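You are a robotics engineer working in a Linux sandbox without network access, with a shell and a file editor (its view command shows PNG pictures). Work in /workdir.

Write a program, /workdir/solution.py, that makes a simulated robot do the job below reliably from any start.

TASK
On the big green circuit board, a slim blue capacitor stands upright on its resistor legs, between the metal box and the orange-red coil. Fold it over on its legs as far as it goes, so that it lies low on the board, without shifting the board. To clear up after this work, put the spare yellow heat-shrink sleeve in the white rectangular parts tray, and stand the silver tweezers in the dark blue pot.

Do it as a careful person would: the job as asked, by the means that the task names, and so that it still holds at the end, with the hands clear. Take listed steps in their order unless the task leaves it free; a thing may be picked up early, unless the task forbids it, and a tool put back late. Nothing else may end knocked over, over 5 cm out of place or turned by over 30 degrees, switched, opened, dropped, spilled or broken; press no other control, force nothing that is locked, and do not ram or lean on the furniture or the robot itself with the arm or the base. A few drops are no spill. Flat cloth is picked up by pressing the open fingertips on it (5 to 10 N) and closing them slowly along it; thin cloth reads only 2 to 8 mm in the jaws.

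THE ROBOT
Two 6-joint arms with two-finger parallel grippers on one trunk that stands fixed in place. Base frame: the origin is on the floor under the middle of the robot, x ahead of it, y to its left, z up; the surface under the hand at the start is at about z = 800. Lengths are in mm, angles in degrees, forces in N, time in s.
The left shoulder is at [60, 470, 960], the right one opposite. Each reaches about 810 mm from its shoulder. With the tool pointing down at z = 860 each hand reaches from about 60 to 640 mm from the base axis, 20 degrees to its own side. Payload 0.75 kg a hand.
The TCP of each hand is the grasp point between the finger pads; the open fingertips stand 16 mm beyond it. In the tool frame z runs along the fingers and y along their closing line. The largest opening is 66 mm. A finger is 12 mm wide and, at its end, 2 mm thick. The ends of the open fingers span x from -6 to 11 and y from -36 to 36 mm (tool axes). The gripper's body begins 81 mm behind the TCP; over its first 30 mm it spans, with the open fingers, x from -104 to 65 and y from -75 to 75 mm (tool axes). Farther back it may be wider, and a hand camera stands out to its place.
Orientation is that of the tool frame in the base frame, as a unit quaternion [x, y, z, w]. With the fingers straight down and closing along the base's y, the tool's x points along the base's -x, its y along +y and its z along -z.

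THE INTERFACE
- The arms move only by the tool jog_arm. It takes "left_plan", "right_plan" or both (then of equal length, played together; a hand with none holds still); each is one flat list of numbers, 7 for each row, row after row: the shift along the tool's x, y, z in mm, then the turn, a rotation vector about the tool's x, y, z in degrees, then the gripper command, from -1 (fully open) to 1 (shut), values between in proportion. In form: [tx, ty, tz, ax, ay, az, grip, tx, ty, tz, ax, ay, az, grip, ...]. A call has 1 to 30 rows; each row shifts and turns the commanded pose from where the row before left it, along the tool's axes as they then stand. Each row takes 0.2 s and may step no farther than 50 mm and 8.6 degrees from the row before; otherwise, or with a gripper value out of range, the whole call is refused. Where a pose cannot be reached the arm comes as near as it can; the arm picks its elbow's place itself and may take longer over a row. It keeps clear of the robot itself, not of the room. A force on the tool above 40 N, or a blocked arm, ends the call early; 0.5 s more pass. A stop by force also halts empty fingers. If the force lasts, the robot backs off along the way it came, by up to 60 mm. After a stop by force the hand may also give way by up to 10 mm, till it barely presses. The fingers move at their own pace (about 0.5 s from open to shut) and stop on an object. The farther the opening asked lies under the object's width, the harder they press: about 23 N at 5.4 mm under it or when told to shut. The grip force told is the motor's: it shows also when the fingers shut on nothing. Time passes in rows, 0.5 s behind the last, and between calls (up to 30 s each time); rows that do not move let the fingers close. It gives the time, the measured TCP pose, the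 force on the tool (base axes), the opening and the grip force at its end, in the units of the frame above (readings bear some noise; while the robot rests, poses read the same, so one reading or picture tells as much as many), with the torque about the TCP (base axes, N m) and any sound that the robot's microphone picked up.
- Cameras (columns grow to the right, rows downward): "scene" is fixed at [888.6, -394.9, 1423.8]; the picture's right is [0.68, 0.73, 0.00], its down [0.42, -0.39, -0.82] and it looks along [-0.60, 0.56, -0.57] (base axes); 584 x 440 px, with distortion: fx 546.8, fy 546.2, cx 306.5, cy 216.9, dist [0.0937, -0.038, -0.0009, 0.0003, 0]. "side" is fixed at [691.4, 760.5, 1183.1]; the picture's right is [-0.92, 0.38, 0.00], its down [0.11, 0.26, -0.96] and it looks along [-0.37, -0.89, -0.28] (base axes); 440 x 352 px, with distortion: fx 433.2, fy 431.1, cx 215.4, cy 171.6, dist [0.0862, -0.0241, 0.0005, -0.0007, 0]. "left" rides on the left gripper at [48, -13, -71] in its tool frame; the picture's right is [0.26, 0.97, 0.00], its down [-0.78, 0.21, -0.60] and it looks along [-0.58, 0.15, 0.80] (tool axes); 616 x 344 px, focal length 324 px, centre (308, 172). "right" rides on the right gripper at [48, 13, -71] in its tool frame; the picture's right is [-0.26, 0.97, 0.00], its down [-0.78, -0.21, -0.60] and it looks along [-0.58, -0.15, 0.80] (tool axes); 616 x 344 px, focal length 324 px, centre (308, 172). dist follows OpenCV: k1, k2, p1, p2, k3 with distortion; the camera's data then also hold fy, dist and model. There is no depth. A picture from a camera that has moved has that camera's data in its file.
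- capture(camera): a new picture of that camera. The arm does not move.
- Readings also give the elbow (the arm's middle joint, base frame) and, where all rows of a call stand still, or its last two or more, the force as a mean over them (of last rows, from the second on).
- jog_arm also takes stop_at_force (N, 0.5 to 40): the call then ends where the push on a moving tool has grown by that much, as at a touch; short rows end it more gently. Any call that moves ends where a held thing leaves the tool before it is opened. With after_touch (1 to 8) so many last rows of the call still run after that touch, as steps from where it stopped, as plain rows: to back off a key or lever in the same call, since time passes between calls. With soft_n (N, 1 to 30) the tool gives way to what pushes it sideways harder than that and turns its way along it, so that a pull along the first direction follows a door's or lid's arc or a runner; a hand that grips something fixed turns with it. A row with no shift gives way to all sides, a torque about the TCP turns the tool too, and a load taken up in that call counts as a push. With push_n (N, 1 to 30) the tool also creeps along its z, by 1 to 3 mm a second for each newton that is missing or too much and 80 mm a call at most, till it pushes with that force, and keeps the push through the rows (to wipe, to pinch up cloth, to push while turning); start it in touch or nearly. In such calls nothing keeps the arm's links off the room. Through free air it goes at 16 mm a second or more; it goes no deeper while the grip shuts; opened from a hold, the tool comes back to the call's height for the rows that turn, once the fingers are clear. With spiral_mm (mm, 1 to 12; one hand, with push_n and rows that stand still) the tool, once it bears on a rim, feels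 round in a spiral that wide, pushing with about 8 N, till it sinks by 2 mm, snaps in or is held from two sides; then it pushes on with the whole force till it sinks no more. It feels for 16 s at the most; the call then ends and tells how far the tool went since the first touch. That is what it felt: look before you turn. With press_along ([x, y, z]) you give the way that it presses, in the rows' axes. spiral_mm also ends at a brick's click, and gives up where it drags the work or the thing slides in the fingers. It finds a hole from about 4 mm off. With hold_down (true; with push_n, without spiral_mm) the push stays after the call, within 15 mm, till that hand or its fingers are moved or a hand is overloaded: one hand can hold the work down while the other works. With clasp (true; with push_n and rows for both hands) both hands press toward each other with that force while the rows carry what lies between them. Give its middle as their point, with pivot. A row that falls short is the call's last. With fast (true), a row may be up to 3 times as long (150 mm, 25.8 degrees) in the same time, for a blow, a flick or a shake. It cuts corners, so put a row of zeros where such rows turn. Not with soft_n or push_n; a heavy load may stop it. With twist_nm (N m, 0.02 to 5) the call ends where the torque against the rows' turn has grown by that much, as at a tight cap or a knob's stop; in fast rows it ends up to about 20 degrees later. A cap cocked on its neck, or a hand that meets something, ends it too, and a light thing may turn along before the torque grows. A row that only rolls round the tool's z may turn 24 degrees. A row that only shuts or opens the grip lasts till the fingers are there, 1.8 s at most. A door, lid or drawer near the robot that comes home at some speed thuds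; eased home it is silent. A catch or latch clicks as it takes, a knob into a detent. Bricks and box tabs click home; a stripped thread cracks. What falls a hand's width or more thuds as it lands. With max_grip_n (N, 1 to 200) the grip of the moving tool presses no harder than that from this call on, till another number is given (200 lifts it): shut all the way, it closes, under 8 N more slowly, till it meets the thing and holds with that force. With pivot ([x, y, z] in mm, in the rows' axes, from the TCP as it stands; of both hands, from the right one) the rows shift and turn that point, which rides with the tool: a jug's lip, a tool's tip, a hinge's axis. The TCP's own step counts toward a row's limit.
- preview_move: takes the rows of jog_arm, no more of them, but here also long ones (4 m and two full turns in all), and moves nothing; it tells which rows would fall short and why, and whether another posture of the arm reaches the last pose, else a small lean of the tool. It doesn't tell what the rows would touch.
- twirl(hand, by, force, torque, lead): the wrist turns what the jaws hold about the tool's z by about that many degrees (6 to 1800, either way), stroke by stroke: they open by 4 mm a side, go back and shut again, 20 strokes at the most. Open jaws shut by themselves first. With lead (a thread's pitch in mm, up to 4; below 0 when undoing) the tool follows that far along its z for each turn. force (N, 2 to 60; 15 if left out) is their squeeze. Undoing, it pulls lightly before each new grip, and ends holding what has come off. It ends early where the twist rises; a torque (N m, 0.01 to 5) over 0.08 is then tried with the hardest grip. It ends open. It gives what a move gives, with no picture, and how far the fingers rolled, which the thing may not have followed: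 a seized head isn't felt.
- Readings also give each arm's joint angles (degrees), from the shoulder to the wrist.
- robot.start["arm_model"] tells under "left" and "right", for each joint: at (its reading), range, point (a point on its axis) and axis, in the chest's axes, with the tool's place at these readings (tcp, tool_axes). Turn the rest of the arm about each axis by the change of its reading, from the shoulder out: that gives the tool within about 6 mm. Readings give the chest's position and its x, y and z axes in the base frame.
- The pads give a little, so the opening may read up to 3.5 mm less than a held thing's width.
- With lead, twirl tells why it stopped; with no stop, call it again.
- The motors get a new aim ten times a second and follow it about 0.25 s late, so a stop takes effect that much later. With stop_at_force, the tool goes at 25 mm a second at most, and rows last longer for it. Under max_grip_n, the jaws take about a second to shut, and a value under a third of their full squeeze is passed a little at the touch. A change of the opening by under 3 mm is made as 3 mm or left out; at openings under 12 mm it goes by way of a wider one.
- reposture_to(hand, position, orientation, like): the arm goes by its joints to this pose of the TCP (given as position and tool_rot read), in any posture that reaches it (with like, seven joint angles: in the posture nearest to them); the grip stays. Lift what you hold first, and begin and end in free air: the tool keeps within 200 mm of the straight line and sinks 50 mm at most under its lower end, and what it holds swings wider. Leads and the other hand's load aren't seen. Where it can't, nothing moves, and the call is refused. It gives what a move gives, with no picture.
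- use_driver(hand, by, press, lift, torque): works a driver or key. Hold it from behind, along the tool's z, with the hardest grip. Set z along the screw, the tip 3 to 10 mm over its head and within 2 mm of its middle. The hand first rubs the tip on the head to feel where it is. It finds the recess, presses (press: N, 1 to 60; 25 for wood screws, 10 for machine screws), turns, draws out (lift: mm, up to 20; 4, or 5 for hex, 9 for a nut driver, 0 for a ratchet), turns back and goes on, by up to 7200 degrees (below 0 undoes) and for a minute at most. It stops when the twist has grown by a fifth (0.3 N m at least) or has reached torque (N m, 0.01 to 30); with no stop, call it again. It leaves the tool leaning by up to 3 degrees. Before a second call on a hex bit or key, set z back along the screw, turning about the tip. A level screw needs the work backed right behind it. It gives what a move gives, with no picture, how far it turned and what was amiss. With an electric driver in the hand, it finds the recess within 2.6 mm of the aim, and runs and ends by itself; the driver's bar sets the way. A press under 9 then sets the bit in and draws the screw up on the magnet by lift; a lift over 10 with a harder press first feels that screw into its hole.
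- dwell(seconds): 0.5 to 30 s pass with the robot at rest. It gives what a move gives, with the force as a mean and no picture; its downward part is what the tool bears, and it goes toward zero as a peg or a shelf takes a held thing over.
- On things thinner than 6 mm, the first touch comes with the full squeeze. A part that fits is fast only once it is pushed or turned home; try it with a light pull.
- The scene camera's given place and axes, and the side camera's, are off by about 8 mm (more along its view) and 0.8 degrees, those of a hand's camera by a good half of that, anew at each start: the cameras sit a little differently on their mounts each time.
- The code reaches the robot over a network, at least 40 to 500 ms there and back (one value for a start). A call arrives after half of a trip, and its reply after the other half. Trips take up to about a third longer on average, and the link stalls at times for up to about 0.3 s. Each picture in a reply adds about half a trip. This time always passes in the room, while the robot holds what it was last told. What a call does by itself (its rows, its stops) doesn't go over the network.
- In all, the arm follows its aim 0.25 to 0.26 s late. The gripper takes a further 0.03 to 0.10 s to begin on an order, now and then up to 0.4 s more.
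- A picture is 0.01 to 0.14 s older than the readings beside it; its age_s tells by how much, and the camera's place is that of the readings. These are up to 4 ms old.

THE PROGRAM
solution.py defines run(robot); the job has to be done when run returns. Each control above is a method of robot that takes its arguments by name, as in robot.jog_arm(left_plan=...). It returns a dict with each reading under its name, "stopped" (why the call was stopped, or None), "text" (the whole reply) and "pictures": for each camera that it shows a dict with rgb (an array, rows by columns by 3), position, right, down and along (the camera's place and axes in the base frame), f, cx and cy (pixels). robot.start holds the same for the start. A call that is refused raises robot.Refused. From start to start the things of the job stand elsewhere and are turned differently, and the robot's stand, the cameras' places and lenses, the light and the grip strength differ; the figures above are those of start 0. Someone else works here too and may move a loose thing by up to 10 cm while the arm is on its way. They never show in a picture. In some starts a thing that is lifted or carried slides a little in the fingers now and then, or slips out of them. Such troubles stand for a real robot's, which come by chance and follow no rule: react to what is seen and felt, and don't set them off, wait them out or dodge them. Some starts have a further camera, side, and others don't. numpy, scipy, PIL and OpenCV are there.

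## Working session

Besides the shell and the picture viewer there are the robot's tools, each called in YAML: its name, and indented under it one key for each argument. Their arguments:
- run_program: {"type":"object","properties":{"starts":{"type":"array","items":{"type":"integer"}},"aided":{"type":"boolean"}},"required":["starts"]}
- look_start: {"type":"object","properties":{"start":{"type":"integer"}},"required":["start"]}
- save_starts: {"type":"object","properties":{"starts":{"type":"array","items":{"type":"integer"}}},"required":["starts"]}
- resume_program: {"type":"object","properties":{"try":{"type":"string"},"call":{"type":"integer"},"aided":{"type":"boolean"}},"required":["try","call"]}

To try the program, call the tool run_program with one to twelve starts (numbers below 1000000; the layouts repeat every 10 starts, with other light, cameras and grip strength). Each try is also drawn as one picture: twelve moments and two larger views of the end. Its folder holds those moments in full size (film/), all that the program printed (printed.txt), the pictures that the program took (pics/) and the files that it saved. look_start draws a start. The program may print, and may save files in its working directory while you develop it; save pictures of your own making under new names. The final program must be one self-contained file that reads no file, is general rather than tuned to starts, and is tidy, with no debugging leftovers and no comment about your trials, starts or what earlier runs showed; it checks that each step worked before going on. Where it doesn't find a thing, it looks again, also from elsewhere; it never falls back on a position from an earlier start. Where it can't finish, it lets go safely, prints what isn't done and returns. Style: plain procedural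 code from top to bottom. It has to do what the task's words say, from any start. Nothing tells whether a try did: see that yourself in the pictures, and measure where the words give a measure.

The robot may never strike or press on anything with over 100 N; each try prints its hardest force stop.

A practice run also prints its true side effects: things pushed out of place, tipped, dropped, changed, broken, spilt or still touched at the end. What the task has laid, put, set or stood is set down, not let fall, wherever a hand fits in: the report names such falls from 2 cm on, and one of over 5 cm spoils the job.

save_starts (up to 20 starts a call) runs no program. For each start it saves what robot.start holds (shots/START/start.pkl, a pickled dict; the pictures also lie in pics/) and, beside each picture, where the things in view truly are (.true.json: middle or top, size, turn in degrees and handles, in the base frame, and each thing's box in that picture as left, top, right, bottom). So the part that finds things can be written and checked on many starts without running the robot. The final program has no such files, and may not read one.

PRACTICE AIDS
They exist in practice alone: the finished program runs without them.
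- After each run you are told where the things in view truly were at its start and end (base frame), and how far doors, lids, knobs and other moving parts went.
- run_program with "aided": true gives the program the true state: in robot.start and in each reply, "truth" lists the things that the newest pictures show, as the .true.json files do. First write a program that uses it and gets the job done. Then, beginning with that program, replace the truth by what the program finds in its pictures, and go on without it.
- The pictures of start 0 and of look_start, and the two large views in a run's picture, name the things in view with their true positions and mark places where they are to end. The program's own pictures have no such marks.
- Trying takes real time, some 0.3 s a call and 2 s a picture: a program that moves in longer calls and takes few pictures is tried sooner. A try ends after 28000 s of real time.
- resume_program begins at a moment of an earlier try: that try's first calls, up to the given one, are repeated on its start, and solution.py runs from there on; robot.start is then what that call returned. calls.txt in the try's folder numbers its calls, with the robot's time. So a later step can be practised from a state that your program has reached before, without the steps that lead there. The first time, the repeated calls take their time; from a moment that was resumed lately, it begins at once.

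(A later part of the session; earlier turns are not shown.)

```bash
cd /workdir && sed -n 931,1354p solution.py
```

```text
    move_joints(arm, [joints - 0.7 * lowering], pace=8, rests=2)
    move_joints(arm, [joints], pace=4, push=-1.0 * UP)
    return distance_to(arm, pose) < 14


def hold_down(arm):
    """Press the resting fingers on the board. False if they are stopped, or slide or sink as over its edge."""
    rested = hand_pose(arm)
    pressed = move_joints(arm, [arm.joints], pace=8, rests=2, push=-HOLDING_FORCE * UP)
    return pressed and distance_to(arm, rested) < 8 and hand_pose(arm)[2, 3] > rested[2, 3] - 3


def on_lead(arm, capacitor, angle, radius):
    """The pose of the shut hand on the capacitor's free lead, when that is folded by this angle.

    The fingers' flat faces the arm at first. The hand leans away from the metal box, and leans ahead
    more as the fold goes on, so that shoulder and elbow each keep moving one way.
    """
    foot, ahead, side = capacitor.foot, capacitor.ahead, np.cross(UP, capacitor.ahead)
    bearing = unit(level(foot - arm.shoulder)) @ side
    drift = np.sign(bearing) * np.interp(abs(bearing), [0.45, 0.51], [0.14, 0.2])
    last = leaning_pose(on_arc(foot, ahead, FULL_FOLD, 36), ahead, 38, drift)
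    wanted_stretch = np.clip(stretch(arm, last), 576, 591) + 3.0 * (1 - angle / FULL_FOLD)
    place = on_arc(foot, ahead, angle, radius) + on_arc(LEAD_ASIDE * side, ahead, angle - 90, 2.0)
    roll = 90 - np.interp(angle, [0, 55], [35 * bearing, 0])
    leans = np.arange(50.0, 9.0, -2.0)
    stretches = [stretch(arm, leaning_pose(place, ahead, lean, drift, roll)) for lean in leans]
    return leaning_pose(place, ahead, np.interp(wanted_stretch, stretches, leans), drift, roll)


def look_at_capacitor(arm, capacitor, stations):
    """New close views of the capacitor, lined up with the first ones, and how far the board seems shifted."""
    views = look_around(arm, capacitor.aim, stations, 70)
    shifts = [line_up(view, capacitor.views, capacitor.foot + 3 * UP - 12 * capacitor.ahead) for view in views]
    views = [view for view, shift in zip(views, shifts) if shift is not None]
    if not views:
        raise Unfinished("the board is no longer where it was")
    return views, np.mean([shift for shift in shifts if shift is not None], axis=0)


def reach_behind(arm, capacitor):
    """Bring the shut fingers behind the lead. True if they are there."""
    poses = [on_lead(arm, capacitor, capacitor.angle - back, radius)
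             for back, radius in ((24, 76), (20, 59), (16, 50), (10, 45))]
    if not travel(arm, raised(arm, poses[0], 100), 100, rests=0):
        return False
    set_opening(arm, 0.0)
    if not (move(arm, poses[:2], pace=12, rests=2) and move(arm, poses[2:3], pace=5, rests=2)
            and move(arm, poses[3:], pace=4, rests=3)):
        return False
    settle(arm, poses[3], 7.0)
    return distance_to(arm, poses[3]) < 11


def fold_over(arm, capacitor):
    """Follow the lead through the rest of its fold in one go, and press it down at the end."""
    out = unit(level(capacitor.foot - arm.shoulder))
    angles = np.arange(FULL_FOLD, capacitor.angle - 6, -6.0)[::-1]
    poses = [on_lead(arm, capacitor, angle, np.interp(angle, [0, FULL_FOLD], [44, 42])) for angle in angles]
    pushes = [on_arc(0.0, out, angle + 105, np.interp(angle - capacitor.angle, [0, 15], [0, 3.5])) for angle in angles]
    move(arm, poses + poses[-1:], pace=11, rests=2, push=pushes + [on_arc(0.0, out, 175, FOLDING_FORCE)])


def lift_off(arm):
    """Take any push off the fingers and lift them. They are opened only once they are clear of the work."""
    arm.lead = np.zeros(6)
    for _ in range(6):
        if hand_pose(arm)[2, 3] > BENCH_Z + 62:
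            if arm.grip > -1.0:
                set_opening(arm, FULL_OPENING)
            return
        move(arm, [raised(arm, hand_pose(arm), 80)], pace=12, rests=0)
    raise Unfinished("the %s hand cannot be lifted" % arm.side)


def fold_capacitor(arm):
    """Fold the capacitor with one hand while the other holds the board down, till it is seen to lie low."""
    board = locate_board(arm)
    pusher = nearer_arm(arm, board.place)
    holder = pusher.other
    first = study_capacitor(pusher, board)
    hold = holding_pose(holder)
    angle, idle_pushes = 0.0, 0
    for _ in range(7):
        park(pusher)
        pushed = False
        if rest_on_board(holder, hold):
            shift = look_at_capacitor(pusher, first, CLOSE_STATIONS[:1])[1]
            now = SimpleNamespace(foot=first.foot + shift, ahead=first.ahead, angle=angle)
            pushed = any(reach_behind(pusher, now) for _ in range(3)) and hold_down(holder)
            if pushed:
                fold_over(pusher, now)
        lift_off(pusher)
        lift_off(holder)
        park(holder)
        before, angle = angle, fold_angle(look_at_capacitor(pusher, first, CLOSE_STATIONS)[0], first.foot, first.ahead)
        if angle is None:
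            raise Unfinished("the capacitor no longer shows in the pictures")
        idle_pushes += pushed and FULL_FOLD - 7 < angle < before + 1
        if angle > FULL_FOLD - 1.6 or idle_pushes == 2:
            return True
    raise Unfinished("the capacitor is folded by only %.0f degrees" % angle)


# ---------------------------------------------------------------- picking up and laying down

GRASP_OPENING, RELEASE_OPENING = 23.0, 14.0
# Grasps as: cost, how far along the thing from its middle, which way round, and the hand's lean toward its camera's
# view. Near the middle a thing stays in the fingers when it slides; a lean lets them reach into the pot's mouth.
SLEEVE_GRASPS = [(1.5 * abs(lean), 0, way, lean) for way in (1, -1) for lean in range(-36, 37, 12)]
ANY_TWEEZERS_GRASPS = [(cost + 2 * abs(offset + 8), offset, way, lean)
                       for cost, _, way, lean in SLEEVE_GRASPS for offset in (-8, 8, -25, 25, -42)]
STANDING_GRASPS = [(0, -11, 1, -30), (5, -15, 1, -24), (30, -24, 1, -15)]


def grasp_pose(arm, grasps, thing, obstacles):
    """The cost and pose of the best of these grasps across the thing's width, with the fingertips on the bench."""
    poses = []
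    for (cost, offset, way, lean), skew in product(grasps, (0, -10, 10)):
        place, ahead = level(thing.place + offset * thing.along) + BENCH_Z * UP, turn(skew * UP) @ thing.along * -way
        pose = make_pose(place, hand_axes(ahead, ahead, lean))
        poses.append((cost + 2 * abs(skew) + 3 * max(0.0, stretch(arm, pose) - EASY_STRETCH - 5), pose))
    return best_pose(arm, poses, GRASP_OPENING, obstacles)


def moved_with(pose, thing, goal):
    """The hand's pose after it has shifted and turned a lying thing to the goal, at the same height."""
    swing = turn(np.degrees(np.arctan2(np.cross(thing.along, goal.along)[2], thing.along @ goal.along)) * UP)
    place = level(goal.place) + swing @ (pose[:3, 3] - level(thing.place))
    return make_pose(place, swing @ pose[:3, :3])


def touch_down(arm, pose):
    """Lower the hand in small steps till it stays behind them, on what is under the pose."""
    behind = []
    for depth in range(-3, 12, 2):
        stopped = not move(arm, [shifted(pose, -depth * UP)], pace=5, rests=2, push=0 * UP)
        behind.append(hand_pose(arm)[2, 3] + depth)
        if stopped or behind[-1] - min(behind) > 2.2:
            break


def is_holding(arm, kind):
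    """Whether the thing is between the shut fingers. If not, it will be looked for under them."""
    if kind.thinnest < arm.opening < 14.0:
        return True
    arm.seen[kind.name] = level(hand_pose(arm)[:3, 3]) + BENCH_Z * UP
    return False


def let_go(arm):
    """Open the fingers just enough, lift them, and open them fully."""
    set_opening(arm, max(arm.opening + 8.0, RELEASE_OPENING))
    lift_off(arm)


def last_look(arm, kind, thing):
    """The thing as seen from right over it, or else from higher up. None if it no longer lies where it did."""
    for rise in (0, 40):
        if rise and not move(arm, [raised(arm, shifted(hand_pose(arm), rise * UP), 0)], rests=4):
            break
        seen = kind.find_under_hand(look(arm), thing.place)
        seen.along *= np.sign(seen.along @ thing.along)
        same = np.linalg.norm(seen.place - thing.place) < 20 and seen.along @ thing.along > 0.96
        if same and seen.score > 0.8 * kind.least:
            return seen
    return None


def pick_up(arm, kind, thing, pose, pot, tray):
    """Take a thing off the bench by this grasp, corrected by a last look. The grasp as it was made, or None."""
    obstacles = pot_and_tray_points(pot, tray)
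    over = make_pose(thing.place + kind.look_from * unit(level(pose[:3, 0])), pose[:3, :3])
    way_in = np.linspace(raised(arm, over, 45), raised(arm, pose, 45), 4)
    height = 45 if min(clearance(each, FULL_OPENING, obstacles) for each in way_in) > 15 else 100
    for stage in (CLEAR_HEIGHT, height):
        if not travel(arm, raised(arm, over, stage), rests=4) or follow(arm, pot, tray):
            return None
    seen = last_look(arm, kind, thing)
    if seen is None:
        return None
    pose = moved_with(pose, thing, seen)
    thing.place, thing.along = seen.place, seen.along
    set_opening(arm, GRASP_OPENING)
    if not travel(arm, shifted(pose, 12 * UP), height):
        return None
    settle(arm, shifted(pose, 12 * UP), 3.5)
    touch_down(arm, pose)
    if not set_opening(arm, kind.closed):
        set_opening(arm, kind.closed)
    grasp = hand_pose(arm)
    if is_holding(arm, kind):
        move(arm, [raised(arm, grasp, 30)], pace=10, rests=2)
    if is_holding(arm, kind):
        return grasp
    let_go(arm)
    return None


def lay_down(arm, kind, pose, *watched, height=CLEAR_HEIGHT):
    """Carry what is held at this height to the pose, and set it down there unless a watched thing has moved."""
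    over = shifted(pose, 20 * UP)
    if travel(arm, over, height) and is_holding(arm, kind) and not follow(arm, *watched):
        settle(arm, over, 2.5)
        touch_down(arm, pose)
        arm.seen[kind.name] = pose[:3, 3]
        let_go(arm)


def put_back(arm, kind, grasp):
    """If the thing is still held, lay it down where it was picked up."""
    if arm.grip > 0 and is_holding(arm, kind):
        lay_down(arm, kind, grasp)


# ---------------------------------------------------------------- the sleeve

def lay_in_tray(arm, grasp, sleeve, pot, tray):
    """Carry the sleeve to a free place in the tray, low unless the pot is in the way, and set it down there."""
    room = find_room(tray.view, tray)
    out = np.cross(unit(level(room.place - arm.shoulder)), UP)
    place = level(room.place) + (BENCH_Z + TRAY_FLOOR + 2) * UP
    poses = []
    for way, lean in product((1, -1), (0, 12, 24, 36)):
        turned = moved_with(grasp, sleeve, SimpleNamespace(place=place, along=way * room.along))
        poses.append((1.5 * lean, make_pose(place, turn(lean * out) @ turned[:3, :3])))
    pose = best_pose(arm, poses, RELEASE_OPENING, pot_points(pot))[1]
    if pose is None:
        raise Unfinished("the %s hand cannot reach into the tray" % arm.side)
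    past_pot = np.linalg.norm(level(np.linspace(grasp[:3, 3], place, 12) - pot.place), axis=1).min() < 130
    lay_down(arm, SLEEVE, pose, tray, height=CLEAR_HEIGHT if past_pot else 30)


def put_sleeve_in_tray(arm):
    """True if the sleeve is seen to lie in the tray; otherwise make one try at putting it there."""
    tray, sleeve = watch(arm, TRAY), search(arm, SLEEVE)
    if in_box(sleeve.place, tray, -8):
        return True
    pot = watch(arm, POT)
    pose = grasp_pose(arm, SLEEVE_GRASPS, sleeve, pot_and_tray_points(pot, tray))[1]
    if pose is None:
        raise Unfinished("the %s hand cannot get at the sleeve" % arm.side)
    grasp = pick_up(arm, SLEEVE, sleeve, pose, pot, tray)
    if grasp is not None:
        try:
            lay_in_tray(arm, grasp, sleeve, pot, tray)
        finally:
            put_back(arm, SLEEVE, grasp)
    return False


# ---------------------------------------------------------------- the tweezers

EASY, HARD = 45.0, 75.0                 # costs of taking the tweezers and standing them in the pot


def as_held(tweezers, grasp):
    """The tweezers' foot and the way they point, in the axes of the hand that grasps them."""
    foot = tweezers.place + POINTS_AHEAD * tweezers.along - grasp[:3, 3]
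    return foot @ grasp[:3, :3] * [1, 0, 1], tweezers.along @ grasp[:3, :3]


def holding_upright(foot, pointing, place, ahead, slant):
    """The hand's pose that puts the foot of held tweezers at the place, their top slanting ahead.

    The hand rolls so that the curved points come straight under the shaft, or it would slide along the pot's rim.
    """
    axes = hand_axes(ahead, ahead, 90 - slant - np.degrees(np.arctan2(pointing[2], pointing[0])))
    return make_pose(place - axes @ foot, axes @ turn(-np.degrees(POINTS_ASIDE / foot[0]) * UP))


def over_pot(held, pot, ahead):
    return holding_upright(*held, pot.place + 28 * UP, ahead, 8)


def standing_pose(arm, tweezers, grasp, pot):
    """The cost and pose in which held tweezers all but stand on the pot's floor, about to lean on its far rim."""
    held, poses = as_held(tweezers, grasp), []
    for slant, bearing in product((8, 12, 20), range(-80, 81, 20)):
        ahead = turn(bearing * UP) @ unit(level(pot.place - arm.shoulder))
        aside = POT_RADIUS - 11 - (POT_HEIGHT - POT_FLOOR) * np.tan(np.radians(slant))
        pose = holding_upright(*held, level(pot.place) + aside * ahead + (BENCH_Z + POT_FLOOR + 3) * UP, ahead, slant)
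        cramped = max(0.0, 215 - stretch(arm, over_pot(held, pot, ahead)))
        if cramped < 40:
            poses.append((4 * (slant - 8) + abs(bearing) / 2 + cramped / 2, pose))
    return best_pose(arm, poses, RELEASE_OPENING, pot_points(pot))


def standing_grasp(arm, tweezers, pot, obstacles):
    """The cost and pose of the grasp with which this arm best takes the tweezers and stands them in the pot."""
    grasps = [grasp_pose(arm, [grasp], tweezers, obstacles) for grasp in STANDING_GRASPS]
    rated = [(cost + standing_pose(arm, tweezers, pose, pot)[0], pose) for cost, pose in grasps if cost < HARD]
    return min(rated, key=lambda pair: pair[0], default=(np.inf, None))


def handier_place(arm, tweezers, grasp, pot, obstacles):
    """The nearest place on bare bench to carry the tweezers to, from which a hand can easily stand them in the pot."""
    park(arm)
    view = fixed_view(arm.robot, "scene")
    bare = ndimage.median_filter(balanced(view).min(axis=2), 5) > 0.55
    for shift in sorted(grid(np.zeros(3), [120, 120], 40).reshape(-1, 3), key=np.linalg.norm):
        for angle in (0, 40, -40, 80, -80, 120, -120, 160, -160):
            goal = SimpleNamespace(place=tweezers.place + shift, along=turn(angle * UP) @ tweezers.along,
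                                   length=TWEEZERS_LENGTH, width=10.0)
            under = goal.place + grid(np.zeros(3), [75, 20], 2.5) @ np.array([goal.along, np.cross(UP, goal.along), UP])
            if (np.multiply(*sample(view, bare, under)).mean() > 0.95 and not in_box(obstacles, goal, 25).any()
                    and best_pose(arm, [(0, moved_with(grasp, tweezers, goal))], GRASP_OPENING, obstacles)[0] < 25
                    and any(standing_grasp(each, goal, pot, obstacles)[0] < EASY for each in (arm, arm.other))):
                return goal
    return None


def lay_tweezers_handier(arm, tweezers, pot, tray):
    """Take the tweezers in any way, and lay them down where they can be taken so as to stand them in the pot."""
    obstacles = pot_and_tray_points(pot, tray)
    pose = grasp_pose(arm, ANY_TWEEZERS_GRASPS, tweezers, obstacles)[1]
    goal = None if pose is None else handier_place(arm, tweezers, pose, pot, obstacles)
    if goal is None:
        raise Unfinished("the %s hand cannot get the tweezers to the pot" % arm.side)
    grasp = pick_up(arm, TWEEZERS, tweezers, pose, pot, tray)
    if grasp is not None:
        try:
            lay_down(arm, TWEEZERS, moved_with(grasp, tweezers, goal), pot, tray)
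        finally:
            put_back(arm, TWEEZERS, grasp)


def stand_in_pot(arm, grasp, tweezers, pot):
    """Turn the held tweezers points down over the pot, lower them to its floor and let go."""
    held = as_held(tweezers, grasp)
    for _ in range(3):
        pose = standing_pose(arm, tweezers, grasp, pot)[1]
        if pose is None:
            raise Unfinished("the %s hand cannot reach into the pot" % arm.side)
        ahead = unit(level(pose[:3, 2]))
        over = over_pot(held, pot, ahead)
        before = raised(arm, make_pose(over[:3, 3], hand_axes(ahead, ahead, 30)), 0)
        way_in = [holding_upright(*held, pot.place - 20 * UP, ahead, 9), shifted(pose, 12 * UP - 5 * ahead)]
        arrived = (move(arm, [raised(arm, hand_pose(arm), 150), before], pace=30, rests=0)
                   and insist(arm, [over], pace=30, rests=3))
        if not is_holding(arm, TWEEZERS):
            return
        if not arrived or follow(arm, pot):
            continue
        settle(arm, over, 4.0)
        if is_holding(arm, TWEEZERS) and move(arm, way_in, pace=12, rests=3) and is_holding(arm, TWEEZERS):
            move(arm, [pose], pace=4, rests=2)
            set_opening(arm, RELEASE_OPENING)
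            insist(arm, [shifted(pose, 10 * UP - 20 * pose[:3, 2]), shifted(over, -25 * over[:3, 2])], pace=12, rests=0)
            set_opening(arm, FULL_OPENING)
        else:
            insist(arm, [over], pace=12, rests=0)
        move(arm, [before], pace=30, rests=0)
        if not is_holding(arm, TWEEZERS):
            return


def tweezers_stand_in_pot(arm):
    """Look into the pot, from up to three sides."""
    pot = search(arm, POT)
    return shows_tweezers_in(pot.view, pot) or any(
        shows_tweezers_in(view, find_pot(view, pot.place))
        for bearing in (50, -50) for view in look_around(arm, pot.place, [(290, bearing)]))


def stand_tweezers_in_pot(arm):
    """Make one try at standing the tweezers in the pot. True if they are then seen to stand there."""
    tray, pot, tweezers = watch(arm, TRAY), watch(arm, POT), search(arm, TWEEZERS)
    obstacles = pot_and_tray_points(pot, tray)
    (cost, pose), (others_cost, _) = (standing_grasp(each, tweezers, pot, obstacles) for each in (arm, arm.other))
    if min(cost, others_cost) > HARD:
        lay_tweezers_handier(arm, tweezers, pot, tray)
        return False
    if cost > others_cost + 10:
        raise Unfinished("the %s hand is badly placed for the tweezers and the pot" % arm.side)
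    grasp = pick_up(arm, TWEEZERS, tweezers, pose, pot, tray)
    if grasp is None:
        return False
    try:
        stand_in_pot(arm, grasp, tweezers, pot)
    finally:
        put_back(arm, TWEEZERS, grasp)
    lift_off(arm)
    return tweezers_stand_in_pot(arm)


# ---------------------------------------------------------------- the job

def clear_away(arm):
    """Lift and open both hands and park them, as far as that can be done."""
    for each, action in product((arm, arm.other), (lift_off, park)):
        try:
            action(each)
        except (Unfinished, arm.robot.Refused) as error:
            print("The %s arm could not be cleared away: %s" % (each.side, error))


def keep_trying(job, step, arm, tries):
    """Repeat a step till it sees its work done, changing hands where one cannot go on."""
    for _ in range(tries):
        reason = "it was not seen to be done"
        try:
            if step is not fold_capacitor:
                park(arm.other)
                if not arm.calibrated:
                    survey(arm, locate_board(arm))
            if step(arm):
                print("Done:", job)
                return
            lift_off(arm)
        except (Unfinished, arm.robot.Refused) as error:
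            reason, arm = error, arm.other
            clear_away(arm)
    print("Not done: %s (%s)" % (job, reason))


def run(robot):
    left, right = make_arm(robot, "left"), make_arm(robot, "right")
    left.other, right.other = right, left
    left.seen = right.seen = {}
    keep_trying("fold the capacitor over", fold_capacitor, left, 5)
    keep_trying("put the sleeve in the tray", put_sleeve_in_tray, left, 9)
    keep_trying("stand the tweezers in the pot", stand_tweezers_in_pot, left, 12)
    clear_away(left)
```

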